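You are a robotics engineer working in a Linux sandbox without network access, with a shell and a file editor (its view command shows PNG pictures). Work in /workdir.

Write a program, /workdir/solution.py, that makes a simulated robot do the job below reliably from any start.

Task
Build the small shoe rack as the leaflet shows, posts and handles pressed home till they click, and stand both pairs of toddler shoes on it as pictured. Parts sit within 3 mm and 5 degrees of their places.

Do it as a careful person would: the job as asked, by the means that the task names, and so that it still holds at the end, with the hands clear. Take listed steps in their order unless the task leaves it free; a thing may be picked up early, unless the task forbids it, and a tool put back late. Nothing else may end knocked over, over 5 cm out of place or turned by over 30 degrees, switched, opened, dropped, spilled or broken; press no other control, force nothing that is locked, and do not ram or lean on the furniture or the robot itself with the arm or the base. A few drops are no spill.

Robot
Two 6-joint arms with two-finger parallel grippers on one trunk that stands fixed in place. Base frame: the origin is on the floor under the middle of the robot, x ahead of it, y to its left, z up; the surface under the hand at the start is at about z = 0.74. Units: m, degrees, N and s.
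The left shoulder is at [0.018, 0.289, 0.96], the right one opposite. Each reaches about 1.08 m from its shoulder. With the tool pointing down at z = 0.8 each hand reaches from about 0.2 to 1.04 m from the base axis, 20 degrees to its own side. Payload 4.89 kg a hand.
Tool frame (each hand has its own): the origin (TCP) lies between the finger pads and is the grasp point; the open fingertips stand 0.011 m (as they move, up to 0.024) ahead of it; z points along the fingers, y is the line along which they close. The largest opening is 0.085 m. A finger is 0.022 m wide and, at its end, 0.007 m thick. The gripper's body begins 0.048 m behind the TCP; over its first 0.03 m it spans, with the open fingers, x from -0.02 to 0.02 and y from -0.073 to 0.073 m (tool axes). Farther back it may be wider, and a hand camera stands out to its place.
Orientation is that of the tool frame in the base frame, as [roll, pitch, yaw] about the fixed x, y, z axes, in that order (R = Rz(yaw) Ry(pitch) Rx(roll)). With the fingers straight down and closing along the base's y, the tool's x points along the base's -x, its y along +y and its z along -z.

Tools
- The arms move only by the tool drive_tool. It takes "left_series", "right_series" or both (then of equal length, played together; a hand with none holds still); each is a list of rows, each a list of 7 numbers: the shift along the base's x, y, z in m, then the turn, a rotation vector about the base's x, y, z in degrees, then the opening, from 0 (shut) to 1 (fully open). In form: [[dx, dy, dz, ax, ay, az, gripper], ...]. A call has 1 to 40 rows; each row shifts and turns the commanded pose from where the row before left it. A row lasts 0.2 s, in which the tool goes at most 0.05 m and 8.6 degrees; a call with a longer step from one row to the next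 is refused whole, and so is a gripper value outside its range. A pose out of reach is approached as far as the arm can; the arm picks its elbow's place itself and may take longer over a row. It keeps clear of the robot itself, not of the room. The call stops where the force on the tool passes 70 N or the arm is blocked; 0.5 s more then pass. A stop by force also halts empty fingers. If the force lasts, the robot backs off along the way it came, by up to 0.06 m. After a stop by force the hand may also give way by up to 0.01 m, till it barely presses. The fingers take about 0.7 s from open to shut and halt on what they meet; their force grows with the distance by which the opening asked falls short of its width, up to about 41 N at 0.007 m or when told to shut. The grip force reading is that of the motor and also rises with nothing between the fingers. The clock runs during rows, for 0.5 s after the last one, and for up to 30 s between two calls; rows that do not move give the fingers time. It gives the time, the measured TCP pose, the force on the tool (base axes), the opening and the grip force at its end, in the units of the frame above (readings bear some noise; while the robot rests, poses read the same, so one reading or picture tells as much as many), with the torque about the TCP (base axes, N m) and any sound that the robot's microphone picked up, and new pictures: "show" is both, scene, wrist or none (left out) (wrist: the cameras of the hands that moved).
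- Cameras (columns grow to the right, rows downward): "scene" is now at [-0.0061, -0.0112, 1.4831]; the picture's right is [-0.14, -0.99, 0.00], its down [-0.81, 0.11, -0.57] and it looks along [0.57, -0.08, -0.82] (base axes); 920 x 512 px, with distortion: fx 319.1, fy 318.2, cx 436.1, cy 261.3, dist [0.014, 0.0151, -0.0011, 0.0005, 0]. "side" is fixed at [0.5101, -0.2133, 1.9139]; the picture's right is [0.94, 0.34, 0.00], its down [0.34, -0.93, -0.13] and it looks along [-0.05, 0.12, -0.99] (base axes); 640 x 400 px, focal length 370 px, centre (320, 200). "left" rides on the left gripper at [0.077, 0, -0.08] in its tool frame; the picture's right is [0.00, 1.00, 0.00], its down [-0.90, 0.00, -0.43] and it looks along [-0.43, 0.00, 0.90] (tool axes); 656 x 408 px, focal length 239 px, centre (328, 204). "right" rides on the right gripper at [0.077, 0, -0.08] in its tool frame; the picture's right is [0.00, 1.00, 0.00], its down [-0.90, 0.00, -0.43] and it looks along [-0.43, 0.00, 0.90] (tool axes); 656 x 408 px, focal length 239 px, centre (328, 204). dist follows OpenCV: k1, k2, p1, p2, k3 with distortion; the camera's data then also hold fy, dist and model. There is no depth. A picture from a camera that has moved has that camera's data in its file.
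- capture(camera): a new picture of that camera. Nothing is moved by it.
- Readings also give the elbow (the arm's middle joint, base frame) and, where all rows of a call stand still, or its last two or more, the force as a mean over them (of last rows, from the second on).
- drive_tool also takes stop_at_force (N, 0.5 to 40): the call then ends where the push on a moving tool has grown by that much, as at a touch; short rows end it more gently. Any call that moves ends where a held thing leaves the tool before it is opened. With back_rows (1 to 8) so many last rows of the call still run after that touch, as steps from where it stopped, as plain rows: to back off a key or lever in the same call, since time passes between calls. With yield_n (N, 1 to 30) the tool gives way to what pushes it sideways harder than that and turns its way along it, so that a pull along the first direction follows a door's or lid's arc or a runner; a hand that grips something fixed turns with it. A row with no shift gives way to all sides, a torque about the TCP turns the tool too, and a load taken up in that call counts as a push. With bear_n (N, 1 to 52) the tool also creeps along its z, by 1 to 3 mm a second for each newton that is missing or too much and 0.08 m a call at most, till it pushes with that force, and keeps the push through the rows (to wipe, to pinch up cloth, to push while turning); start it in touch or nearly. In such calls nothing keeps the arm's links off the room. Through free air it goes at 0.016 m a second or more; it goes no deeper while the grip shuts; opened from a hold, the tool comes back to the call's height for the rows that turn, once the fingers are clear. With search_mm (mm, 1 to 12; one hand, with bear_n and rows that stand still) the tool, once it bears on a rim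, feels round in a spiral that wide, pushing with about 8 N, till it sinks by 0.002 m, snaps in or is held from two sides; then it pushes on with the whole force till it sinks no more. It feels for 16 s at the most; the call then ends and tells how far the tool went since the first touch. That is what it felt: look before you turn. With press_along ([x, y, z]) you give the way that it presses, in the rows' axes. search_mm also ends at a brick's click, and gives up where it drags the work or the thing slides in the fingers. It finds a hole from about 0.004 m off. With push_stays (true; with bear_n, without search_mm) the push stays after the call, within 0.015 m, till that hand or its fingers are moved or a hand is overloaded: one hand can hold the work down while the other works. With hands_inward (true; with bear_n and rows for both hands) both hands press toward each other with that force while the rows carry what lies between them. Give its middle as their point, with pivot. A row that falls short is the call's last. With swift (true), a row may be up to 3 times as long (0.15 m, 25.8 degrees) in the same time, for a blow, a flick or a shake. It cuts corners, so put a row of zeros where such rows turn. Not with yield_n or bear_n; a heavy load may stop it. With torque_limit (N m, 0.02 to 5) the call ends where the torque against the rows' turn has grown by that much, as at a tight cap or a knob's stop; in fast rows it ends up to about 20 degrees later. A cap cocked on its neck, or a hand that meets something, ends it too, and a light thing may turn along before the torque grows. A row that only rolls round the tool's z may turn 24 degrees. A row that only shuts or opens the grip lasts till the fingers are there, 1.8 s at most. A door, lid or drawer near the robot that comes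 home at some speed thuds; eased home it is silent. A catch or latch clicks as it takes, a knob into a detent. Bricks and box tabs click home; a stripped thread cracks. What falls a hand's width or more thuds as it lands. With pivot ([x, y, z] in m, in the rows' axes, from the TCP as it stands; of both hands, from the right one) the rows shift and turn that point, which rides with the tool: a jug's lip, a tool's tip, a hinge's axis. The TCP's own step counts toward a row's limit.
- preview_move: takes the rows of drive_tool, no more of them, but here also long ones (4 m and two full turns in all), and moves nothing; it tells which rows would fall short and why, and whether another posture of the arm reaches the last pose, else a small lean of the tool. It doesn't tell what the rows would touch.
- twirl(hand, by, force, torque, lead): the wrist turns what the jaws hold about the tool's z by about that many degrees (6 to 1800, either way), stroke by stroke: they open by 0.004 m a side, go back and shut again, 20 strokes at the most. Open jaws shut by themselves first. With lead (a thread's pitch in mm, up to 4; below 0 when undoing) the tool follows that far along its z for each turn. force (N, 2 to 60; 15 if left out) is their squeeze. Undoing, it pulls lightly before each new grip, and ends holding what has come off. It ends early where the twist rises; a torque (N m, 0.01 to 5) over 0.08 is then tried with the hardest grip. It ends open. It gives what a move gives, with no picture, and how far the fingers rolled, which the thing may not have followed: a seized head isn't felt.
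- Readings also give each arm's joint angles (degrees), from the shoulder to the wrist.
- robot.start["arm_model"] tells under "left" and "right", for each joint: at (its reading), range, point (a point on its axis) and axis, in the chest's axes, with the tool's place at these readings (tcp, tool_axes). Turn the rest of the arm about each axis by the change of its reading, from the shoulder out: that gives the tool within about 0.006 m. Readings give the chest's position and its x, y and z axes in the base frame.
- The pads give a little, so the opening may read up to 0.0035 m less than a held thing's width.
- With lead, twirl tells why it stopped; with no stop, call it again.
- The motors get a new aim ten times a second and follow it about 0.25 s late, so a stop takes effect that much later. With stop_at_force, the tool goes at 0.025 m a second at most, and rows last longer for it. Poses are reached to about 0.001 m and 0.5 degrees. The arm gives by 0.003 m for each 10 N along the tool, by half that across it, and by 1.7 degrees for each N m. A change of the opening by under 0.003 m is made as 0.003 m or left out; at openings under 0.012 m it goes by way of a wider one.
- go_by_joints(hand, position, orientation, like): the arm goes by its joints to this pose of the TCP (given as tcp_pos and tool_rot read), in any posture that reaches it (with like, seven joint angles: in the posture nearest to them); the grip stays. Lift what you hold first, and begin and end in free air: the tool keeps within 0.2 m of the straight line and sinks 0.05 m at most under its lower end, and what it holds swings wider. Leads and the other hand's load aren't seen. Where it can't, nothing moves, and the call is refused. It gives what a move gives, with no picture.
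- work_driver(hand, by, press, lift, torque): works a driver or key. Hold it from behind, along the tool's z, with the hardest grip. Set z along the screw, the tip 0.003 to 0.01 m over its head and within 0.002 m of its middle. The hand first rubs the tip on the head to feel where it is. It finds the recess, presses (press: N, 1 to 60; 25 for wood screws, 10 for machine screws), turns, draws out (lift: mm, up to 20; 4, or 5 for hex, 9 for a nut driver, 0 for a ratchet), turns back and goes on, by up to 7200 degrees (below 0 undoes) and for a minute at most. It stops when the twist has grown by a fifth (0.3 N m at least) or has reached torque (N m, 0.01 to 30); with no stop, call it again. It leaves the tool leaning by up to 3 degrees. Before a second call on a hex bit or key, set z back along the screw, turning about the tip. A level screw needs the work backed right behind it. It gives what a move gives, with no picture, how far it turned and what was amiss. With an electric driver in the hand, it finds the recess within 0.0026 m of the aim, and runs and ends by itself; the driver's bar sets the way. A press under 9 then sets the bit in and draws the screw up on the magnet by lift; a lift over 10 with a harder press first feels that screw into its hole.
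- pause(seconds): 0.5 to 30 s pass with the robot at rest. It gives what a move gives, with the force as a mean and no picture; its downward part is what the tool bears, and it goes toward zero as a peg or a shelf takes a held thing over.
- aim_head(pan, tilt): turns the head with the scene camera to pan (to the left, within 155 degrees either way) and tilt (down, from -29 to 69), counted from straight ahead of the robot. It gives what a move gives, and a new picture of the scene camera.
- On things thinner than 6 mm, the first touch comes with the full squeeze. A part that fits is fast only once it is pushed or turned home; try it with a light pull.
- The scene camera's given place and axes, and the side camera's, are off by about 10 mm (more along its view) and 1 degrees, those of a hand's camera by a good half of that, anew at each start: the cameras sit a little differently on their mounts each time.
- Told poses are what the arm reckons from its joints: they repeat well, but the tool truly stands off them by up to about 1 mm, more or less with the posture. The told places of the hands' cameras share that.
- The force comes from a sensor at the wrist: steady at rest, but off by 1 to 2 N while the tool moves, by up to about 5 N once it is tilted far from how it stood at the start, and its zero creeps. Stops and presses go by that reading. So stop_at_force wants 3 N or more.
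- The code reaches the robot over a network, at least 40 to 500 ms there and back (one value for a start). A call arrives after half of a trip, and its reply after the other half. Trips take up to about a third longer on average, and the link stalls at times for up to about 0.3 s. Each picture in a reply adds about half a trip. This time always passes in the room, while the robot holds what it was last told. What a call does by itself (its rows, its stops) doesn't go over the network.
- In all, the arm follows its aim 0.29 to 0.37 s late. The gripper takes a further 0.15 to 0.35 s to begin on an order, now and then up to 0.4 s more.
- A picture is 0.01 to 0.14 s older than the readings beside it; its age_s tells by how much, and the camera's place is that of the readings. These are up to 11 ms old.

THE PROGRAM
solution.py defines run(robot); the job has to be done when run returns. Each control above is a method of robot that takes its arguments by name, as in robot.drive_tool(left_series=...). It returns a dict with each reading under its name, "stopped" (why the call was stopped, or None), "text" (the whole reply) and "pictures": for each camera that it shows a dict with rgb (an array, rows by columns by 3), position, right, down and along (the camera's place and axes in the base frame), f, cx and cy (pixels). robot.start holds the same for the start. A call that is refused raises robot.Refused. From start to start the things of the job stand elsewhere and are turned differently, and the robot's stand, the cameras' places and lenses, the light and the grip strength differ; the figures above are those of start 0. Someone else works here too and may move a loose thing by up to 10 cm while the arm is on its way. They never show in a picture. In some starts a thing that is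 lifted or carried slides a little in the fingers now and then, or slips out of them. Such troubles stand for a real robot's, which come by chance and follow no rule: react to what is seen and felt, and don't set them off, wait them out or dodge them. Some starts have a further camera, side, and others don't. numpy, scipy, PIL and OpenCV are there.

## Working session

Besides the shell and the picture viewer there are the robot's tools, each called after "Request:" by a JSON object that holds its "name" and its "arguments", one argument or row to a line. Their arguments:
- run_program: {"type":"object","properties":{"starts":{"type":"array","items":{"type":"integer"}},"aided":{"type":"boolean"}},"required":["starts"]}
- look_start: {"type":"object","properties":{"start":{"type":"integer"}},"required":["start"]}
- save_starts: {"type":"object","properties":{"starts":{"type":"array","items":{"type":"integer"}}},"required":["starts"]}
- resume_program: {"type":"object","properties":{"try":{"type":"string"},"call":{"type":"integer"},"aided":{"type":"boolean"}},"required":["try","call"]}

Start 0 reads:
time_s: 0.0
left_tcp_pos: [0.5469, 0.1233, 1.1036]
left_tool_rot: [-180.0, 0.0, -180.0]
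left_ft_force: [0.0, 0.0, 0.0]
left_moment: [0.0, 0.0, 0.0]
left_width: 0.0851
left_finger_force: 0.1
left_joint angles: [17.8, 8.6, 0.0, 86.5, 95.1, 90.0, 17.8]
left_elbow: [0.1181, 0.3939, 1.38]
right_tcp_pos: [0.6785, -0.4277, 1.0447]
right_tool_rot: [-180.0, 0.0, -180.0]
right_ft_force: [0.0, 0.0, 0.0]
right_moment: [0.0, 0.0, 0.0]
right_width: 0.0851
right_finger_force: 0.1
right_joint angles: [-13.2, 16.5, 0.0, 85.4, 101.9, 90.0, -13.2]
right_elbow: [0.179, -0.4408, 1.368]
chest position: [0.0001, 0.0002, 0.96]
chest axes: [[1.0, 0.0, 0.0], [0.0, 1.0, 0.0], [0.0, 0.0, 1.0]]
head pan, tilt: [-8.0, 55.1]
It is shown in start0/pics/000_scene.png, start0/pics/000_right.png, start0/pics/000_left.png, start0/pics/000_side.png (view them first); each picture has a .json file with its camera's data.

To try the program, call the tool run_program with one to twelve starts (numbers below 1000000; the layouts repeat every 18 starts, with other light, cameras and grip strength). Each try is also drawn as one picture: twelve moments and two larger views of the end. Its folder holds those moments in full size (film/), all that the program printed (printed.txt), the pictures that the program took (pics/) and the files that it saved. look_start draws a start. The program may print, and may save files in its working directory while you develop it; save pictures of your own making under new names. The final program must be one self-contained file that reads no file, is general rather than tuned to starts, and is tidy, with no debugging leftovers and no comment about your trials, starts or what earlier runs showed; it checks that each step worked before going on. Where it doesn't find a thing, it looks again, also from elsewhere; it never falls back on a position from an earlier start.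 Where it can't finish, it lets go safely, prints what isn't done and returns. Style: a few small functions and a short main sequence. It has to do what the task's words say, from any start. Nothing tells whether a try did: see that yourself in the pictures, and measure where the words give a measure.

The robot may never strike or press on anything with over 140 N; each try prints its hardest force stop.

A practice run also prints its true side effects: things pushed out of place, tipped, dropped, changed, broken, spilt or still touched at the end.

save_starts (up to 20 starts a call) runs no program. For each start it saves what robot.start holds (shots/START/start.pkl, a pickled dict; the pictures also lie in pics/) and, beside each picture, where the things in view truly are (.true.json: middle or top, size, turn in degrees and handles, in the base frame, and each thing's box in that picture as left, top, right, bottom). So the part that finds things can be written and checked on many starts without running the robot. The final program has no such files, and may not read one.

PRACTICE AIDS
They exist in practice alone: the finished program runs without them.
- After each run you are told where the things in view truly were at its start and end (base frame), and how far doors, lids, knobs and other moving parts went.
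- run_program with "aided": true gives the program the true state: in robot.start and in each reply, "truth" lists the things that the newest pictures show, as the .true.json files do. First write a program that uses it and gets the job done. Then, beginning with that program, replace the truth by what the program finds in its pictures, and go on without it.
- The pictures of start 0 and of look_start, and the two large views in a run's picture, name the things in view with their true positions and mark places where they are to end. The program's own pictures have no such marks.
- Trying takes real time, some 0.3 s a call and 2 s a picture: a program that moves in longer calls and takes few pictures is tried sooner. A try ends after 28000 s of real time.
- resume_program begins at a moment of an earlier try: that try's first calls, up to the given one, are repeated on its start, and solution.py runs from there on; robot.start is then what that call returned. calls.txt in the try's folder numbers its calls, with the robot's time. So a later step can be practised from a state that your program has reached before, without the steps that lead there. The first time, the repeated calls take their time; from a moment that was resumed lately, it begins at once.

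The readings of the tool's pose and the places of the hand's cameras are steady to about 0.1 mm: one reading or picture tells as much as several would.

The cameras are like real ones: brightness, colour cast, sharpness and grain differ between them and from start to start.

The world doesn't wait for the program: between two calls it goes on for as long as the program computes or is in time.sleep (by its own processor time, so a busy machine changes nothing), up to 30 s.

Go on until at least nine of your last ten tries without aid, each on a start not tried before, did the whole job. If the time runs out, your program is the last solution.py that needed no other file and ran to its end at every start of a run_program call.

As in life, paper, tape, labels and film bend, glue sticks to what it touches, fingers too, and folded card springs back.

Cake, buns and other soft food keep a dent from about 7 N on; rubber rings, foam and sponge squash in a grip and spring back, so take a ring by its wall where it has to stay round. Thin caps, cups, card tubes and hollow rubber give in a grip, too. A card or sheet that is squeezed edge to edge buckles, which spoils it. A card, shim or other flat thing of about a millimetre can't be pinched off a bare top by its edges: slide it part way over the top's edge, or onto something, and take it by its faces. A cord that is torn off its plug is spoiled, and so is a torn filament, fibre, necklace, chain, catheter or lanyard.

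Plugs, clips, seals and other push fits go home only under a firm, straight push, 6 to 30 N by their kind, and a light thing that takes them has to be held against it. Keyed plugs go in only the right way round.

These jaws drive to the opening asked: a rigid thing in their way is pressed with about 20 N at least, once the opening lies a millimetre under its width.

```bash
cd /workdir; ls -laR . | head -50; nproc; free -g; python3 -c "import numpy, scipy, cv2, PIL; print(numpy.__version__, scipy.__version__, cv2.__version__, PIL.__version__)"; python3 --version; pip list 2>/dev/null
```

```text
.:
total 16
drwxr-xr-x  4 agent agent 4096 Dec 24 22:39 .
drwxr-xr-x 22 root  root  4096 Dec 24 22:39 ..
drwxr-xr-x  2 agent agent 4096 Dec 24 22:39 pics
drwxr-xr-x  3 agent agent 4096 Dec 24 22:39 start0

./pics:
total 8
drwxr-xr-x 2 agent agent 4096 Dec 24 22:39 .
drwxr-xr-x 4 agent agent 4096 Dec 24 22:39 ..

./start0:
total 12
drwxr-xr-x 3 agent agent 4096 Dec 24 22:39 .
drwxr-xr-x 4 agent agent 4096 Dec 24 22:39 ..
drwxr-xr-x 2 agent agent 4096 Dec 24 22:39 pics

./start0/pics:
total 1888
drwxr-xr-x 2 agent agent   4096 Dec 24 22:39 .
drwxr-xr-x 3 agent agent   4096 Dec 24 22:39 ..
-rw-r--r-- 1 agent agent    195 Jan  1  1970 000_left.json
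-rw-r--r-- 1 agent agent 382582 Jan  1  1970 000_left.png
-rw-r--r-- 1 agent agent    196 Jan  1  1970 000_right.json
-rw-r--r-- 1 agent agent 326226 Jan  1  1970 000_right.png
-rw-r--r-- 1 agent agent    276 Jan  1  1970 000_scene.json
-rw-r--r-- 1 agent agent 751384 Jan  1  1970 000_scene.png
-rw-r--r-- 1 agent agent    196 Jan  1  1970 000_side.json
-rw-r--r-- 1 agent agent 441890 Jan  1  1970 000_side.png
2
               total        used        free      shared  buff/cache   available
Mem:               3           0           3           0           0           3
Swap:              0           0           0
2.3.5 1.16.1 4.12.0 12.3.0
Python 3.13.15
```

View /workdir/start0/pics/000_scene.png

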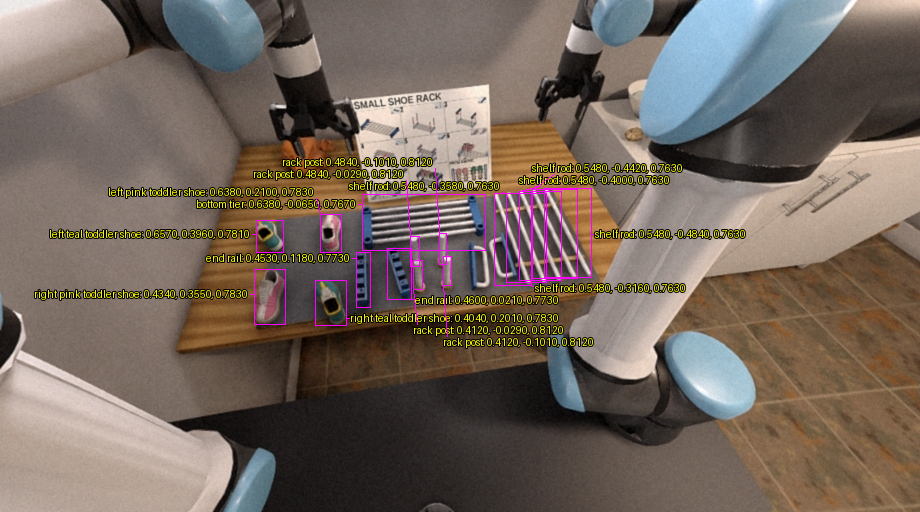

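View /workdir/start0/pics/000_right.png

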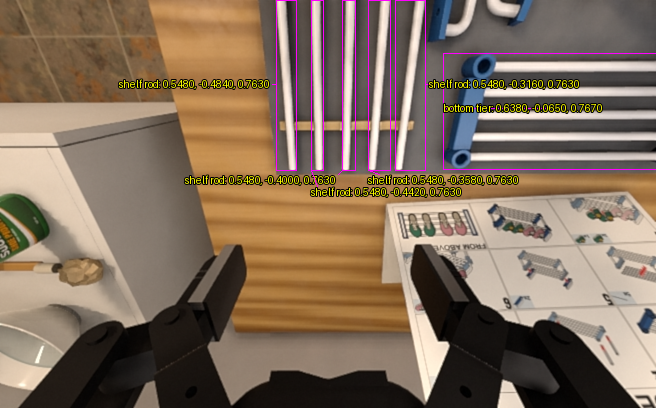

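View /workdir/start0/pics/000_left.png

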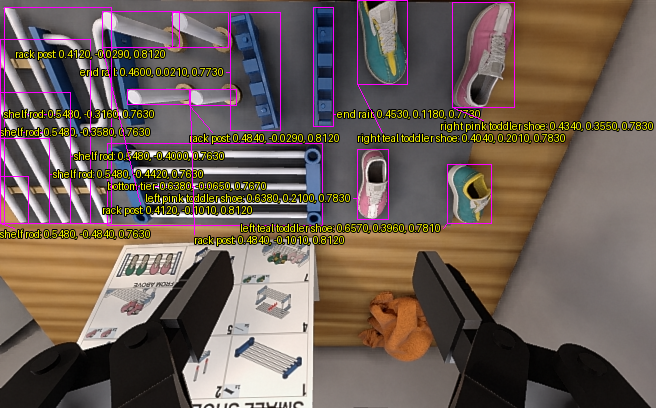

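View /workdir/start0/pics/000_side.png

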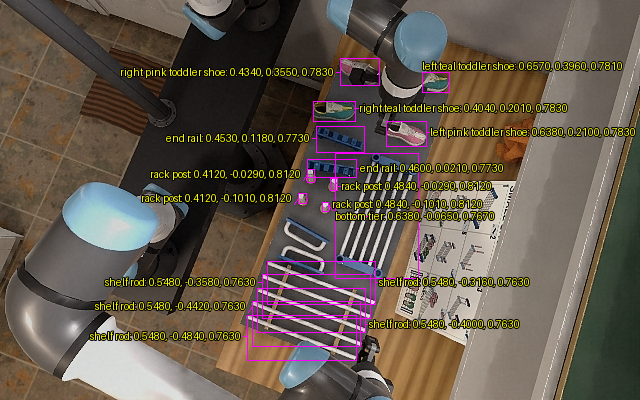

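Request:
{"name": "save_starts", "arguments": {
  "starts": [0,1,2,3,4,5,6,7,8,9,10,11,12,13,14,15,16,17]
}}

```text
shots/0: start.pkl, pics/000_scene.true.json, pics/000_right.true.json, pics/000_left.true.json, pics/000_side.true.json
shots/1: start.pkl, pics/000_scene.true.json, pics/000_right.true.json, pics/000_left.true.json, pics/000_side.true.json
shots/2: start.pkl, pics/000_scene.true.json, pics/000_right.true.json, pics/000_left.true.json, pics/000_side.true.json
shots/3: start.pkl, pics/000_scene.true.json, pics/000_right.true.json, pics/000_left.true.json, pics/000_side.true.json
shots/4: start.pkl, pics/000_scene.true.json, pics/000_right.true.json, pics/000_left.true.json, pics/000_side.true.json
shots/5: start.pkl, pics/000_scene.true.json, pics/000_right.true.json, pics/000_left.true.json, pics/000_side.true.json
shots/6: start.pkl, pics/000_scene.true.json, pics/000_right.true.json, pics/000_left.true.json, pics/000_side.true.json
shots/7: start.pkl, pics/000_scene.true.json, pics/000_right.true.json, pics/000_left.true.json, pics/000_side.true.json
shots/8: start.pkl, pics/000_scene.true.json, pics/000_right.true.json, pics/000_left.true.json, pics/000_side.true.json
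shots/9: start.pkl, pics/000_scene.true.json, pics/000_right.true.json, pics/000_left.true.json, pics/000_side.true.json
shots/10: start.pkl, pics/000_scene.true.json, pics/000_right.true.json, pics/000_left.true.json, pics/000_side.true.json
shots/11: start.pkl, pics/000_scene.true.json, pics/000_right.true.json, pics/000_left.true.json, pics/000_side.true.json
shots/12: start.pkl, pics/000_scene.true.json, pics/000_right.true.json, pics/000_left.true.json, pics/000_side.true.json
shots/13: start.pkl, pics/000_scene.true.json, pics/000_right.true.json, pics/000_left.true.json, pics/000_side.true.json
shots/14: start.pkl, pics/000_scene.true.json, pics/000_right.true.json, pics/000_left.true.json, pics/000_side.true.json
shots/15: start.pkl, pics/000_scene.true.json, pics/000_right.true.json, pics/000_left.true.json, pics/000_side.true.json
shots/16: start.pkl, pics/000_scene.true.json, pics/000_right.true.json, pics/000_left.true.json, pics/000_side.true.json
shots/17: start.pkl, pics/000_scene.true.json, pics/000_right.true.json, pics/000_left.true.json, pics/000_side.true.json
```

```bash
cd /workdir; cat start0/pics/*.json; ls shots shots/0 shots/0/pics
```

```text
{"position": [0.47, 0.1233, 1.1847], "right": [0.0012, 1.0, -0.0004], "down": [0.9026, -0.0009, 0.4306], "along": [0.4306, -0.0009, -0.9026], "f": 239.2, "cx": 328.0, "cy": 204.0, "age_s": 0.099}{"position": [0.6014, -0.4279, 1.125], "right": [0.0012, 1.0, -0.0001], "down": [0.9026, -0.001, 0.4305], "along": [0.4305, -0.0006, -0.9026], "f": 239.2, "cx": 328.0, "cy": 204.0, "age_s": 0.103}{"position": [-0.0061, -0.0112, 1.4831], "right": [-0.1383, -0.9904, 0.0], "down": [-0.8121, 0.1134, -0.5723], "along": [0.5668, -0.0792, -0.82], "f": 319.1, "cx": 436.1, "cy": 261.3, "fy": 318.2, "dist": [0.014, 0.0151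, -0.0011, 0.0005, 0], "model": "radial", "age_s": 0.079}{"position": [0.5101, -0.2133, 1.9139], "right": [0.9388, 0.3445, 0.0], "down": [0.3415, -0.9307, -0.131], "along": [-0.0451, 0.123, -0.9914], "f": 370.3, "cx": 320.0, "cy": 200.0, "age_s": 0.105}shots:
0
1
10
11
12
13
14
15
16
17
2
3
4
5
6
7
8
9

shots/0:
pics
start.pkl

shots/0/pics:
000_left.json
000_left.png
000_left.true.json
000_right.json
000_right.png
000_right.true.json
000_scene.json
000_scene.png
000_scene.true.json
000_side.json
000_side.png
000_side.true.json
```

```bash
cd /workdir; cat shots/0/pics/000_scene.true.json | python3 -m json.tool --compact | head -c 6000; echo; python3 -c "
import pickle
s=pickle.load(open('shots/0/start.pkl','rb'))
for k,v in s.items():
    if k=='pictures':
        for c,p in v.items(): print(c,{kk:(vv.shape if hasattr(vv,'shape') else vv) for kk,vv in p.items()})
    else: print(k,repr(v))
"
```

```text
{"time_s":0.0,"things":[{"name":"bottom tier","centre":[0.638,-0.065,0.767],"size":[0.358,0.148,0.034],"yaw":-90.0,"tilt":0,"foot_top_z":[0.75,0.784],"box":[362,194,485,250]},{"name":"end rail","centre":[0.46,0.021,0.773],"size":[0.026,0.148,0.046],"yaw":100.0,"tilt":0,"foot_top_z":[0.75,0.795],"box":[387,248,411,299]},{"name":"end rail","centre":[0.453,0.118,0.773],"size":[0.026,0.148,0.046],"yaw":-90.0,"tilt":0,"foot_top_z":[0.75,0.795],"box":[356,252,370,307]},{"name":"shelf rod","centre":[0.548,-0.316,0.763],"size":[0.342,0.011,0.011],"yaw":0.0,"tilt":0,"foot_top_z":[0.758,0.769],"box":[494,193,531,285]},{"name":"shelf rod","centre":[0.548,-0.358,0.763],"size":[0.342,0.011,0.011],"yaw":0.0,"tilt":0,"foot_top_z":[0.758,0.769],"box":[506,193,546,282]},{"name":"shelf rod","centre":[0.548,-0.4,0.763],"size":[0.342,0.011,0.011],"yaw":0.0,"tilt":0,"foot_top_z":[0.758,0.769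],"box":[519,191,561,280]},{"name":"shelf rod","centre":[0.548,-0.442,0.763],"size":[0.342,0.011,0.011],"yaw":0.0,"tilt":0,"foot_top_z":[0.758,0.769],"box":[532,189,577,278]},{"name":"shelf rod","centre":[0.548,-0.484,0.763],"size":[0.342,0.011,0.011],"yaw":0.0,"tilt":0,"foot_top_z":[0.758,0.769],"box":[544,188,591,277]},{"name":"left pink toddler shoe","centre":[0.638,0.21,0.783],"size":[0.135,0.057,0.066],"yaw":4.0,"tilt":0,"foot_top_z":[0.75,0.816],"box":[320,214,341,252]},{"name":"right pink toddler shoe","centre":[0.434,0.355,0.783],"size":[0.135,0.057,0.066],"yaw":170.0,"tilt":0,"foot_top_z":[0.75,0.816],"box":[254,269,285,324]},{"name":"left teal toddler shoe","centre":[0.657,0.396,0.781],"size":[0.135,0.057,0.066],"yaw":30.0,"tilt":14,"foot_top_z":[0.735,0.827],"box":[256,220,283,252]},{"name":"right teal toddler shoe","centre":[0.404,0.201,0.783],"size":[0.135,0.057,0.066],"yaw":21.0,"tilt":0,"foot_top_z":[0.75,0.816],"box":[315,280,346,325]},{"name":"rack post","centre":[0.412,-0.029,0.812],"size":[0.016,0.016,0.125],"yaw":-90.0,"tilt":0,"foot_top_z":[0.75,0.875],"box":[413,260,422,289]},{"name":"rack post","centre":[0.484,-0.029,0.812],"size":[0.016,0.016,0.125],"yaw":-90.0,"tilt":0,"foot_top_z":[0.75,0.875],"box":[410,236,419,266]},{"name":"rack post","centre":[0.412,-0.101,0.812],"size":[0.016,0.016,0.125],"yaw":-90.0,"tilt":0,"foot_top_z":[0.75,0.875],"box":[443,256,451,285]},{"name":"rack post","centre":[0.484,-0.101,0.812],"size":[0.016,0.016,0.125],"yaw":-90.0,"tilt":0,"foot_top_z":[0.75,0.875],"box":[439,233,446,264]}]}

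stopped None
text 'time_s: 0.0\nleft_tcp_pos: [0.5469, 0.1233, 1.1036]\nleft_tool_rot: [-180.0, 0.0, -180.0]\nleft_ft_force: [0.0, 0.0, 0.0]\nleft_moment: [0.0, 0.0, 0.0]\nleft_width: 0.0851\nleft_finger_force: 0.1\nleft_joint angles: [17.8, 8.6, 0.0, 86.5, 95.1, 90.0, 17.8]\nleft_elbow: [0.1181, 0.3939, 1.38]\nright_tcp_pos: [0.6785, -0.4277, 1.0447]\nright_tool_rot: [-180.0, 0.0, -180.0]\nright_ft_force: [0.0, 0.0, 0.0]\nright_moment: [0.0, 0.0, 0.0]\nright_width: 0.0851\nright_finger_force: 0.1\nright_joint angles: [-13.2, 16.5, 0.0, 85.4, 101.9, 90.0, -13.2]\nright_elbow: [0.179, -0.4408, 1.368]\nchest position: [0.0001, 0.0002, 0.96]\nchest axes: [[1.0, 0.0, 0.0], [0.0, 1.0, 0.0], [0.0, 0.0, 1.0]]\nhead pan, tilt: [-8.0, 55.1]'
time_s 0.0
left_tcp_pos [0.5469, 0.1233, 1.1036]
left_tool_rot [-180.0, 0.0, -180.0]
left_ft_force [0.0, 0.0, 0.0]
left_moment [0.0, 0.0, 0.0]
left_width 0.0851
left_finger_force 0.1
left_joint angles [17.8, 8.6, 0.0, 86.5, 95.1, 90.0, 17.8]
left_elbow [0.1181, 0.3939, 1.38]
right_tcp_pos [0.6785, -0.4277, 1.0447]
right_tool_rot [-180.0, 0.0, -180.0]
right_ft_force [0.0, 0.0, 0.0]
right_moment [0.0, 0.0, 0.0]
right_width 0.0851
right_finger_force 0.1
right_joint angles [-13.2, 16.5, 0.0, 85.4, 101.9, 90.0, -13.2]
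right_elbow [0.179, -0.4408, 1.368]
chest position [0.0001, 0.0002, 0.96]
chest axes [[1.0, 0.0, 0.0], [0.0, 1.0, 0.0], [0.0, 0.0, 1.0]]
head pan, tilt [-8.0, 55.1]
scene {'position': (3,), 'right': (3,), 'down': (3,), 'along': (3,), 'f': 319.1, 'cx': 436.1, 'cy': 261.3, 'fy': 318.2, 'dist': (5,), 'model': 'radial', 'age_s': 0.079, 'rgb': (512, 920, 3)}
right {'position': (3,), 'right': (3,), 'down': (3,), 'along': (3,), 'f': 239.2, 'cx': 328.0, 'cy': 204.0, 'age_s': 0.103, 'rgb': (408, 656, 3)}
left {'position': (3,), 'right': (3,), 'down': (3,), 'along': (3,), 'f': 239.2, 'cx': 328.0, 'cy': 204.0, 'age_s': 0.099, 'rgb': (408, 656, 3)}
side {'position': (3,), 'right': (3,), 'down': (3,), 'along': (3,), 'f': 370.3, 'cx': 320.0, 'cy': 200.0, 'age_s': 0.105, 'rgb': (400, 640, 3)}
arm_model {'left': {'at': [17.77, 8.6, 0.0, 86.48, 95.08, 89.98, 17.76], 'range': [[-170.0, 170.0], [-95.0, 112.0], [0.0, 0.0], [2.0, 164.0], [-66.0, 273.0], [-170.0, 170.0], [-175.0, 175.0]], 'point': [[0.06, 0.42, 0.0], [0.0179, 0.2886, 0.0], [0.0179, 0.2886, 0.0], [0.1184, 0.3939, 0.4202], [0.4902, 0.2747, 0.3855], [0.4514, 0.1538, 0.3855], [0.5467, 0.1232, 0.2855]], 'axis': [[0.0, 0.0, -1.0], [0.3053, 0.9523, 0.0], [0.0, 0.0, 0.0], [0.3053, 0.9523, 0.0], [-0.3053, -0.9523, 0.0], [0.9523, -0.3053, 0.0001], [0.0, 0.0004, 1.0]], 'slides': [False, False, False, False, False, False, False], 'tcp': [0.5467, 0.1232, 0.1435], 'tool_axes': [[-1.0, 0.0002, 0.0], [0.0002, 1.0, -0.0004], [0.0, -0.0004, -1.0]]}, 'right': {'at': [-13.22, 16.47, 0.0, 85.42, 101.88, 90.01, -13.21], 'range': [[-170.0, 170.0], [-95.0, 112.0], [0.0, 0.0], [2.0, 164.0], [-66.0, 273.0], [-170.0, 170.0], [-175.0, 175.0]], 'point': [[0.06, -0.42, 0.0], [0.0916, -0.2857, 0.0], [0.0916, -0.2857, 0.0], [0.1789, -0.4407, 0.4076], [0.5523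, -0.5284, 0.3268], [0.5814, -0.4048, 0.3268], [0.6787, -0.4277, 0.2268]], 'axis': [[0.0, 0.0, 1.0], [0.2287, 0.9735, 0.0], [0.0, 0.0, 0.0], [0.2287, 0.9735, 0.0], [-0.2287, -0.9735, 0.0], [-0.9735, 0.2287, 0.0001], [-0.0001, -0.0001, -1.0]], 'slides': [False, False, False, False, False, False, False], 'tcp': [0.6787, -0.4277, 0.0848], 'tool_axes': [[-1.0, 0.0002, 0.0001], [0.0002, 1.0, -0.0001], [-0.0001, -0.0001, -1.0]]}}
```

```bash
cd /workdir; mkdir -p v; python3 -c "
from PIL import Image
im=Image.open('shots/0/pics/000_scene.png').crop((220,70,640,340)); im.resize((im.width*4,im.height*4),Image.LANCZOS).save('v/a.png')
im=Image.open('shots/0/pics/000_left.png').rotate(180); im.resize((im.width*2,im.height*2),Image.LANCZOS).save('v/b.png')
"
```

```text
(no output)
```

View /workdir/v/a.png

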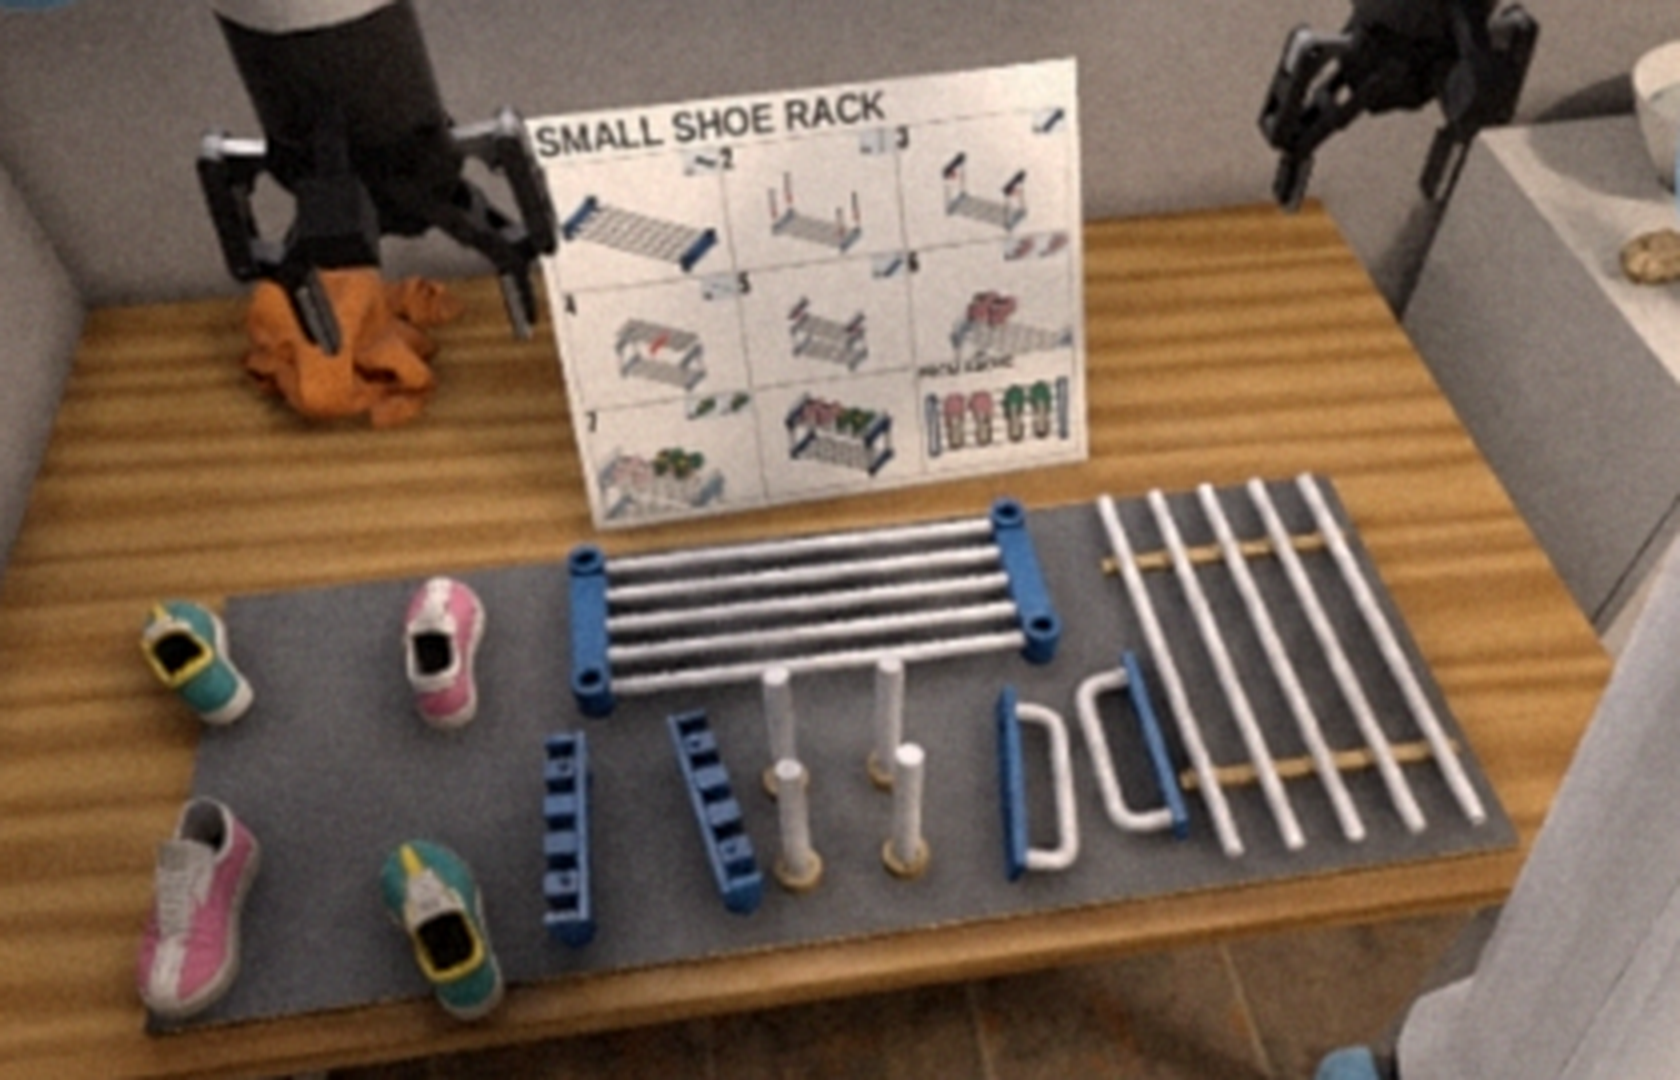

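View /workdir/v/b.png

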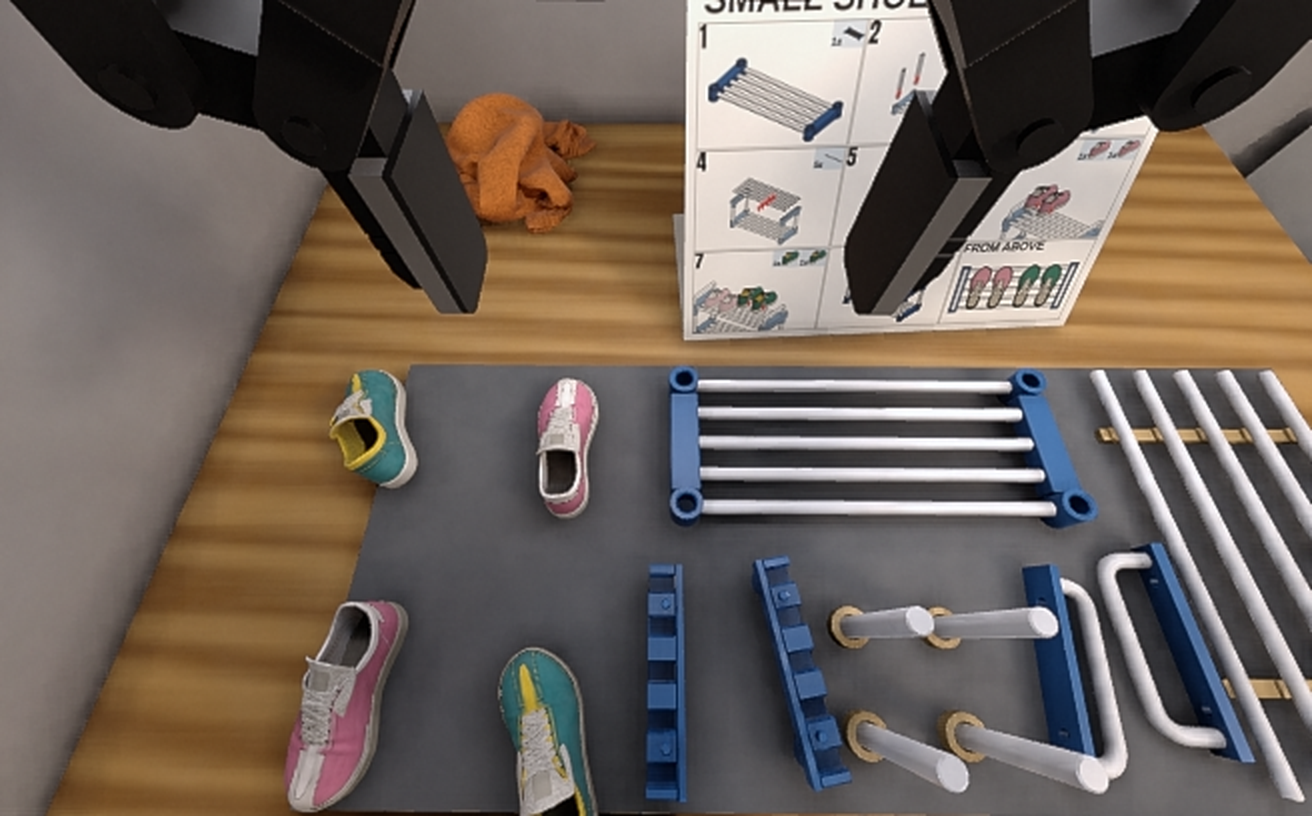

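```bash
cd /workdir; python3 -c "
from PIL import Image
for g in range(3):
    W=Image.new('RGB',(920*2,512*3))
    for i in range(6):
        im=Image.open(f'shots/{g*6+i}/pics/000_scene.png'); W.paste(im,((i%2)*920,(i//2)*512))
    W.save(f'v/g{g}.png')
"
python3 -c "
import json,pickle
for s in range(18):
    st=pickle.load(open(f'shots/{s}/start.pkl','rb'))
    print('start',s,st['left_tcp_pos'],st['right_tcp_pos'],st['chest position'],st['head pan, tilt'],list(st['pictures']), st['pictures']['scene']['f'], st['pictures']['left']['f'],st['pictures']['right']['f'],st['pictures']['left']['rgb'].shape)
    seen={}
    for c in ['scene','left','right','side']:
        try: t=json.load(open(f'shots/{s}/pics/000_{c}.true.json'))
        except: continue
        for th in t['things']:
            seen[(th['name'],tuple(th['centre']))]=th
    for k,th in sorted(seen.items()): print('   ',th['name'],th['centre'],th['size'],th['yaw'],th['tilt'],th['foot_top_z'],{k:v for k,v in th.items() if k not in ('name','centre','size','yaw','tilt','foot_top_z','box')})
" > v/all.txt; head -120 v/all.txt; grep start v/all.txt
```

```text
start 0 [0.5469, 0.1233, 1.1036] [0.6785, -0.4277, 1.0447] [0.0001, 0.0002, 0.96] [-8.0, 55.1] ['scene', 'right', 'left', 'side'] 319.1 239.2 239.2 (408, 656, 3)
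    bottom tier [0.638, -0.065, 0.767] [0.358, 0.148, 0.034] -90.0 0 [0.75, 0.784] {}
    end rail [0.453, 0.118, 0.773] [0.026, 0.148, 0.046] -90.0 0 [0.75, 0.795] {}
    end rail [0.46, 0.021, 0.773] [0.026, 0.148, 0.046] 100.0 0 [0.75, 0.795] {}
    left pink toddler shoe [0.638, 0.21, 0.783] [0.135, 0.057, 0.066] 4.0 0 [0.75, 0.816] {}
    left teal toddler shoe [0.657, 0.396, 0.781] [0.135, 0.057, 0.066] 30.0 14 [0.735, 0.827] {}
    rack post [0.412, -0.101, 0.812] [0.016, 0.016, 0.125] -90.0 0 [0.75, 0.875] {}
    rack post [0.412, -0.029, 0.812] [0.016, 0.016, 0.125] -90.0 0 [0.75, 0.875] {}
    rack post [0.484, -0.101, 0.812] [0.016, 0.016, 0.125] -90.0 0 [0.75, 0.875] {}
    rack post [0.484, -0.029, 0.812] [0.016, 0.016, 0.125] -90.0 0 [0.75, 0.875] {}
    right pink toddler shoe [0.434, 0.355, 0.783] [0.135, 0.057, 0.066] 170.0 0 [0.75, 0.816] {}
    right teal toddler shoe [0.404, 0.201, 0.783] [0.135, 0.057, 0.066] 21.0 0 [0.75, 0.816] {}
    shelf rod [0.548, -0.484, 0.763] [0.342, 0.011, 0.011] 0.0 0 [0.758, 0.769] {}
    shelf rod [0.548, -0.442, 0.763] [0.342, 0.011, 0.011] 0.0 0 [0.758, 0.769] {}
    shelf rod [0.548, -0.4, 0.763] [0.342, 0.011, 0.011] 0.0 0 [0.758, 0.769] {}
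    shelf rod [0.548, -0.358, 0.763] [0.342, 0.011, 0.011] 0.0 0 [0.758, 0.769] {}
    shelf rod [0.548, -0.316, 0.763] [0.342, 0.011, 0.011] 0.0 0 [0.758, 0.769] {}
start 1 [0.5762, 0.1555, 1.0972] [0.6487, -0.2955, 1.0687] [0.0001, -0.0, 0.9599] [0.2, 50.4] ['scene', 'right', 'left', 'side'] 380.4 239.2 239.2 (408, 656, 3)
    bottom tier [0.715, -0.055, 0.767] [0.358, 0.148, 0.034] -91.0 0 [0.75, 0.784] {}
    end rail [0.503, 0.1, 0.773] [0.026, 0.148, 0.046] -90.0 0 [0.75, 0.795] {}
    end rail [0.503, 0.168, 0.773] [0.026, 0.148, 0.046] -90.0 0 [0.75, 0.795] {}
    left pink toddler shoe [0.688, 0.26, 0.783] [0.135, 0.057, 0.066] 4.0 0 [0.75, 0.816] {}
    left teal toddler shoe [0.702, 0.446, 0.781] [0.135, 0.057, 0.066] 14.0 17 [0.737, 0.826] {}
    rack post [0.462, -0.051, 0.812] [0.016, 0.016, 0.125] -90.0 0 [0.75, 0.875] {}
    rack post [0.462, 0.021, 0.812] [0.016, 0.016, 0.125] -90.0 0 [0.75, 0.875] {}
    rack post [0.534, -0.051, 0.812] [0.016, 0.016, 0.125] -90.0 0 [0.75, 0.875] {}
    rack post [0.534, 0.021, 0.812] [0.016, 0.016, 0.125] -90.0 0 [0.75, 0.875] {}
    right pink toddler shoe [0.466, 0.35, 0.783] [0.135, 0.057, 0.066] 8.0 0 [0.75, 0.816] {}
    right teal toddler shoe [0.513, 0.261, 0.783] [0.135, 0.057, 0.066] 7.0 0 [0.75, 0.816] {}
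    shelf rod [0.598, -0.434, 0.763] [0.342, 0.011, 0.011] 0.0 0 [0.758, 0.769] {}
    shelf rod [0.598, -0.392, 0.763] [0.342, 0.011, 0.011] 0.0 0 [0.758, 0.769] {}
    shelf rod [0.598, -0.35, 0.763] [0.342, 0.011, 0.011] 0.0 0 [0.758, 0.769] {}
    shelf rod [0.598, -0.308, 0.763] [0.342, 0.011, 0.011] 0.0 0 [0.758, 0.769] {}
    shelf rod [0.598, -0.266, 0.763] [0.342, 0.011, 0.011] 0.0 0 [0.758, 0.769] {}
start 2 [0.5776, 0.1473, 1.1081] [0.4905, -0.2698, 1.0444] [-0.0, 0.0001, 0.96] [-7.5, 55.0] ['scene', 'right', 'left', 'side'] 319.2 239.2 239.2 (408, 656, 3)
    bottom tier [0.588, -0.065, 0.767] [0.358, 0.148, 0.034] -90.0 0 [0.75, 0.784] {}
    end rail [0.403, 0.05, 0.773] [0.026, 0.148, 0.046] -90.0 0 [0.75, 0.795] {}
    end rail [0.403, 0.118, 0.773] [0.026, 0.148, 0.046] -90.0 0 [0.75, 0.795] {}
    left pink toddler shoe [0.588, 0.21, 0.783] [0.135, 0.057, 0.066] 4.0 0 [0.75, 0.816] {}
    left teal toddler shoe [0.624, 0.406, 0.78] [0.135, 0.057, 0.066] -100.0 8 [0.738, 0.823] {}
    rack post [0.362, -0.101, 0.812] [0.016, 0.016, 0.125] -90.0 0 [0.75, 0.875] {}
    rack post [0.362, -0.029, 0.812] [0.016, 0.016, 0.125] -90.0 0 [0.75, 0.875] {}
    rack post [0.434, -0.101, 0.812] [0.016, 0.016, 0.125] -90.0 0 [0.75, 0.875] {}
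    rack post [0.434, -0.029, 0.812] [0.016, 0.016, 0.125] -90.0 0 [0.75, 0.875] {}
    right pink toddler shoe [0.424, 0.341, 0.783] [0.135, 0.057, 0.066] -80.0 0 [0.75, 0.816] {}
    right teal toddler shoe [0.405, 0.219, 0.783] [0.135, 0.057, 0.066] 7.0 0 [0.75, 0.816] {}
    shelf rod [0.498, -0.484, 0.763] [0.342, 0.011, 0.011] 0.0 0 [0.758, 0.769] {}
    shelf rod [0.498, -0.442, 0.763] [0.342, 0.011, 0.011] 0.0 0 [0.758, 0.769] {}
    shelf rod [0.498, -0.4, 0.763] [0.342, 0.011, 0.011] 0.0 0 [0.758, 0.769] {}
    shelf rod [0.498, -0.358, 0.763] [0.342, 0.011, 0.011] 0.0 0 [0.758, 0.769] {}
    shelf rod [0.498, -0.316, 0.763] [0.342, 0.011, 0.011] 0.0 0 [0.758, 0.769] {}
start 3 [0.6479, 0.198, 1.045] [0.623, -0.3536, 1.0169] [0.0, 0.0, 0.9598] [-4.1, 53.9] ['scene', 'right', 'left', 'side'] 314.4 239.2 239.2 (408, 656, 3)
    bottom tier [0.638, -0.065, 0.767] [0.358, 0.148, 0.034] -90.0 0 [0.75, 0.784] {}
    end rail [0.437, 0.118, 0.773] [0.026, 0.148, 0.046] -113.0 0 [0.75, 0.795] {}
    end rail [0.453, 0.05, 0.773] [0.026, 0.148, 0.046] -90.0 0 [0.75, 0.795] {}
    left pink toddler shoe [0.638, 0.21, 0.783] [0.135, 0.057, 0.066] 4.0 0 [0.75, 0.816] {}
    left teal toddler shoe [0.602, 0.413, 0.778] [0.135, 0.057, 0.066] -20.0 15 [0.737, 0.819] {}
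    rack post [0.412, -0.101, 0.812] [0.016, 0.016, 0.125] -90.0 0 [0.75, 0.875] {}
    rack post [0.412, -0.029, 0.812] [0.016, 0.016, 0.125] -90.0 0 [0.75, 0.875] {}
    rack post [0.484, -0.101, 0.812] [0.016, 0.016, 0.125] -90.0 0 [0.75, 0.875] {}
    rack post [0.484, -0.029, 0.812] [0.016, 0.016, 0.125] -90.0 0 [0.75, 0.875] {}
    right pink toddler shoe [0.416, 0.329, 0.783] [0.135, 0.057, 0.066] 155.0 0 [0.75, 0.816] {}
    right teal toddler shoe [0.416, 0.212, 0.783] [0.135, 0.057, 0.066] -174.0 0 [0.75, 0.816] {}
    shelf rod [0.548, -0.484, 0.763] [0.342, 0.011, 0.011] 0.0 0 [0.758, 0.769] {}
    shelf rod [0.548, -0.442, 0.763] [0.342, 0.011, 0.011] 0.0 0 [0.758, 0.769] {}
    shelf rod [0.548, -0.4, 0.763] [0.342, 0.011, 0.011] 0.0 0 [0.758, 0.769] {}
    shelf rod [0.548, -0.358, 0.763] [0.342, 0.011, 0.011] 0.0 0 [0.758, 0.769] {}
    shelf rod [0.548, -0.316, 0.763] [0.342, 0.011, 0.011] 0.0 0 [0.758, 0.769] {}
start 4 [0.5566, 0.2236, 1.0848] [0.6267, -0.1885, 1.1037] [0.0001, 0.0001, 0.9601] [5.4, 55.0] ['scene', 'right', 'left', 'side'] 376.2 239.2 239.2 (408, 656, 3)
    bottom tier [0.588, 0.035, 0.767] [0.358, 0.148, 0.034] -90.0 0 [0.75, 0.784] {}
    end rail [0.365, 0.156, 0.773] [0.026, 0.148, 0.046] -76.0 0 [0.75, 0.795] {}
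    end rail [0.418, 0.235, 0.773] [0.026, 0.148, 0.046] -99.0 0 [0.75, 0.795] {}
    left pink toddler shoe [0.588, 0.31, 0.783] [0.135, 0.057, 0.066] 4.0 0 [0.75, 0.816] {}
    left teal toddler shoe [0.618, 0.442, 0.783] [0.135, 0.057, 0.066] -132.0 0 [0.75, 0.816] {}
    rack post [0.362, -0.001, 0.812] [0.016, 0.016, 0.125] -90.0 0 [0.75, 0.875] {}
    rack post [0.362, 0.071, 0.812] [0.016, 0.016, 0.125] -90.0 0 [0.75, 0.875] {}
    rack post [0.434, -0.001, 0.812] [0.016, 0.016, 0.125] -90.0 0 [0.75, 0.875] {}
    rack post [0.434, 0.071, 0.812] [0.016, 0.016, 0.125] -90.0 0 [0.75, 0.875] {}
    right pink toddler shoe [0.419, 0.463, 0.783] [0.135, 0.057, 0.066] 131.0 0 [0.75, 0.816] {}
    right teal toddler shoe [0.405, 0.317, 0.783] [0.135, 0.057, 0.066] 174.0 0 [0.75, 0.816] {}
    shelf rod [0.498, -0.384, 0.763] [0.342, 0.011, 0.011] 0.0 0 [0.758, 0.769] {}
    shelf rod [0.498, -0.342, 0.763] [0.342, 0.011, 0.011] 0.0 0 [0.758, 0.769] {}
    shelf rod [0.498, -0.3, 0.763] [0.342, 0.011, 0.011] 0.0 0 [0.758, 0.769] {}
    shelf rod [0.498, -0.258, 0.763] [0.342, 0.011, 0.011] 0.0 0 [0.758, 0.769] {}
    shelf rod [0.498, -0.216, 0.763] [0.342, 0.011, 0.011] 0.0 0 [0.758, 0.769] {}
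start 5 [0.5999, 0.1981, 1.0468] [0.5647, -0.2025, 1.0916] [0.0001, -0.0001, 0.96] [-1.6, 52.4] ['scene', 'right', 'left', 'side'] 310.4 239.2 239.2 (408, 656, 3)
    bottom tier [0.692, -0.009, 0.767] [0.358, 0.148, 0.034] -91.0 0 [0.75, 0.784] {}
    end rail [0.469, 0.12, 0.773] [0.026, 0.148, 0.046] -91.0 0 [0.75, 0.795] {}
    end rail [0.51, 0.177, 0.773] [0.026, 0.148, 0.046] -91.0 0 [0.75, 0.795] {}
    left pink toddler shoe [0.697, 0.265, 0.783] [0.135, 0.057, 0.066] 3.0 0 [0.75, 0.816] {}
    left teal toddler shoe [0.742, 0.418, 0.783] [0.135, 0.057, 0.066] 22.0 0 [0.75, 0.816] {}
    rack post [0.465, -0.041, 0.812] [0.016, 0.016, 0.125] -91.0 0 [0.75, 0.875] {}
    rack post [0.466, 0.031, 0.812] [0.016, 0.016, 0.125] -91.0 0 [0.75, 0.875] {}
    rack post [0.537, -0.043, 0.812] [0.016, 0.016, 0.125] -91.0 0 [0.75, 0.875] {}
    rack post [0.538, 0.029, 0.812] [0.016, 0.016, 0.125] -91.0 0 [0.75, 0.875] {}
    right pink toddler shoe [0.494, 0.411, 0.783] [0.135, 0.057, 0.066] -87.0 0 [0.75, 0.816] {}
    right teal toddler shoe [0.522, 0.269, 0.783] [0.135, 0.057, 0.066] 6.0 0 [0.75, 0.816] {}
    shelf rod [0.595, -0.427, 0.763] [0.342, 0.011, 0.011] -1.0 0 [0.758, 0.769] {}
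    shelf rod [0.595, -0.385, 0.763] [0.342, 0.011, 0.011] -1.0 0 [0.758, 0.769] {}
    shelf rod [0.596, -0.343, 0.763] [0.342, 0.011, 0.011] -1.0 0 [0.758, 0.769] {}
    shelf rod [0.597, -0.301, 0.763] [0.342, 0.011, 0.011] -1.0 0 [0.758, 0.769] {}
    shelf rod [0.597, -0.259, 0.763] [0.342, 0.011, 0.011] -1.0 0 [0.758, 0.769] {}
start 6 [0.5873, 0.2812, 1.0339] [0.6525, -0.2428, 1.0589] [-0.0002, 0.0001, 0.9601] [4.0, 47.8] ['scene', 'right', 'left', 'side'] 345.8 239.2 239.2 (408, 656, 3)
    bottom tier [0.738, -0.015, 0.767] [0.358, 0.148, 0.034] -90.0 0 [0.75, 0.784] {}
    end rail [0.553, 0.1, 0.773] [0.026, 0.148, 0.046] -90.0 0 [0.75, 0.795] {}
    end rail [0.553, 0.168, 0.773] [0.026, 0.148, 0.046] -90.0 0 [0.75, 0.795] {}
    left pink toddler shoe [0.782, 0.267, 0.783] [0.135, 0.057, 0.066] 173.0 0 [0.75, 0.816] {}
    left teal toddler shoe [0.744, 0.422, 0.783] [0.135, 0.057, 0.066] 155.0 0 [0.75, 0.816] {}
    rack post [0.512, -0.051, 0.812] [0.016, 0.016, 0.125] -90.0 0 [0.75, 0.875] {}
    rack post [0.512, 0.021, 0.812] [0.016, 0.016, 0.125] -90.0 0 [0.75, 0.875] {}
    rack post [0.584, -0.051, 0.812] [0.016, 0.016, 0.125] -90.0 0 [0.75, 0.875] {}
    rack post [0.584, 0.021, 0.812] [0.016, 0.016, 0.125] -90.0 0 [0.75, 0.875] {}
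    right pink toddler shoe [0.536, 0.447, 0.781] [0.135, 0.057, 0.066] 79.0 12 [0.733, 0.829] {}
    right teal toddler shoe [0.563, 0.26, 0.783] [0.135, 0.057, 0.066] 7.0 0 [0.75, 0.816] {}
    shelf rod [0.648, -0.434, 0.763] [0.342, 0.011, 0.011] 0.0 0 [0.758, 0.769] {}
    shelf rod [0.648, -0.392, 0.763] [0.342, 0.011, 0.011] 0.0 0 [0.758, 0.769] {}
    shelf rod [0.648, -0.35, 0.763] [0.342, 0.011, 0.011] 0.0 0 [0.758, 0.769] {}
    shelf rod [0.648, -0.308, 0.763] [0.342, 0.011, 0.011] 0.0 0 [0.758, 0.769] {}
    shelf rod [0.648, -0.266, 0.763] [0.342, 0.011, 0.011] 0.0 0 [0.758, 0.769] {}
start 7 [0.5421, 0.1402, 1.0086] [0.541, -0.3987, 1.0451] [-0.0, -0.0001, 0.96] [1.9, 57.2] ['scene', 'right', 'left', 'side'] 321.0 239.2 239.2 (408, 656, 3)
start 0 [0.5469, 0.1233, 1.1036] [0.6785, -0.4277, 1.0447] [0.0001, 0.0002, 0.96] [-8.0, 55.1] ['scene', 'right', 'left', 'side'] 319.1 239.2 239.2 (408, 656, 3)
start 1 [0.5762, 0.1555, 1.0972] [0.6487, -0.2955, 1.0687] [0.0001, -0.0, 0.9599] [0.2, 50.4] ['scene', 'right', 'left', 'side'] 380.4 239.2 239.2 (408, 656, 3)
start 2 [0.5776, 0.1473, 1.1081] [0.4905, -0.2698, 1.0444] [-0.0, 0.0001, 0.96] [-7.5, 55.0] ['scene', 'right', 'left', 'side'] 319.2 239.2 239.2 (408, 656, 3)
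start 3 [0.6479, 0.198, 1.045] [0.623, -0.3536, 1.0169] [0.0, 0.0, 0.9598] [-4.1, 53.9] ['scene', 'right', 'left', 'side'] 314.4 239.2 239.2 (408, 656, 3)
start 4 [0.5566, 0.2236, 1.0848] [0.6267, -0.1885, 1.1037] [0.0001, 0.0001, 0.9601] [5.4, 55.0] ['scene', 'right', 'left', 'side'] 376.2 239.2 239.2 (408, 656, 3)
start 5 [0.5999, 0.1981, 1.0468] [0.5647, -0.2025, 1.0916] [0.0001, -0.0001, 0.96] [-1.6, 52.4] ['scene', 'right', 'left', 'side'] 310.4 239.2 239.2 (408, 656, 3)
start 6 [0.5873, 0.2812, 1.0339] [0.6525, -0.2428, 1.0589] [-0.0002, 0.0001, 0.9601] [4.0, 47.8] ['scene', 'right', 'left', 'side'] 345.8 239.2 239.2 (408, 656, 3)
start 7 [0.5421, 0.1402, 1.0086] [0.541, -0.3987, 1.0451] [-0.0, -0.0001, 0.96] [1.9, 57.2] ['scene', 'right', 'left', 'side'] 321.0 239.2 239.2 (408, 656, 3)
start 8 [0.5811, 0.3397, 1.0431] [0.5247, -0.1979, 1.0519] [0.0, 0.0002, 0.96] [7.2, 50.1] ['scene', 'right', 'left', 'side'] 364.8 239.2 239.2 (408, 656, 3)
start 9 [0.5177, 0.2163, 1.0836] [0.6703, -0.2785, 1.0294] [-0.0, 0.0001, 0.9599] [-1.1, 51.6] ['scene', 'right', 'left', 'side'] 372.1 239.2 239.2 (408, 656, 3)
start 10 [0.5927, 0.2785, 1.0364] [0.655, -0.3761, 1.061] [0.0001, -0.0001, 0.96] [0.6, 54.8] ['scene', 'right', 'left', 'side'] 429.7 239.2 239.2 (408, 656, 3)
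start 11 [0.5957, 0.1576, 1.0237] [0.6511, -0.2705, 1.017] [-0.0001, -0.0, 0.9598] [-1.4, 51.4] ['scene', 'right', 'left', 'side'] 421.5 239.2 239.2 (408, 656, 3)
start 12 [0.6113, 0.3169, 1.0326] [0.5845, -0.2548, 1.0294] [0.0002, 0.0001, 0.9602] [5.8, 53.2] ['scene', 'right', 'left', 'side'] 319.1 239.2 239.2 (408, 656, 3)
start 13 [0.5286, 0.1861, 1.0986] [0.4887, -0.2752, 1.0946] [-0.0, 0.0002, 0.96] [-6.7, 57.4] ['scene', 'right', 'left', 'side'] 366.3 239.2 239.2 (408, 656, 3)
start 14 [0.5971, 0.2273, 1.0436] [0.5894, -0.2172, 1.0748] [0.0001, 0.0, 0.96] [4.6, 52.9] ['scene', 'right', 'left', 'side'] 418.8 239.2 239.2 (408, 656, 3)
start 15 [0.6428, 0.2712, 1.014] [0.5312, -0.1797, 1.0764] [-0.0002, -0.0, 0.9599] [11.4, 50.1] ['scene', 'right', 'left', 'side'] 374.6 239.2 239.2 (408, 656, 3)
start 16 [0.617, 0.2164, 1.1017] [0.5108, -0.2309, 1.1081] [-0.0001, -0.0, 0.9601] [12.3, 51.4] ['scene', 'right', 'left', 'side'] 308.2 239.2 239.2 (408, 656, 3)
start 17 [0.4711, 0.3029, 1.0521] [0.6207, -0.1951, 1.0664] [0.0001, -0.0, 0.96] [18.2, 55.4] ['scene', 'right', 'left', 'side'] 344.8 239.2 239.2 (408, 656, 3)
```

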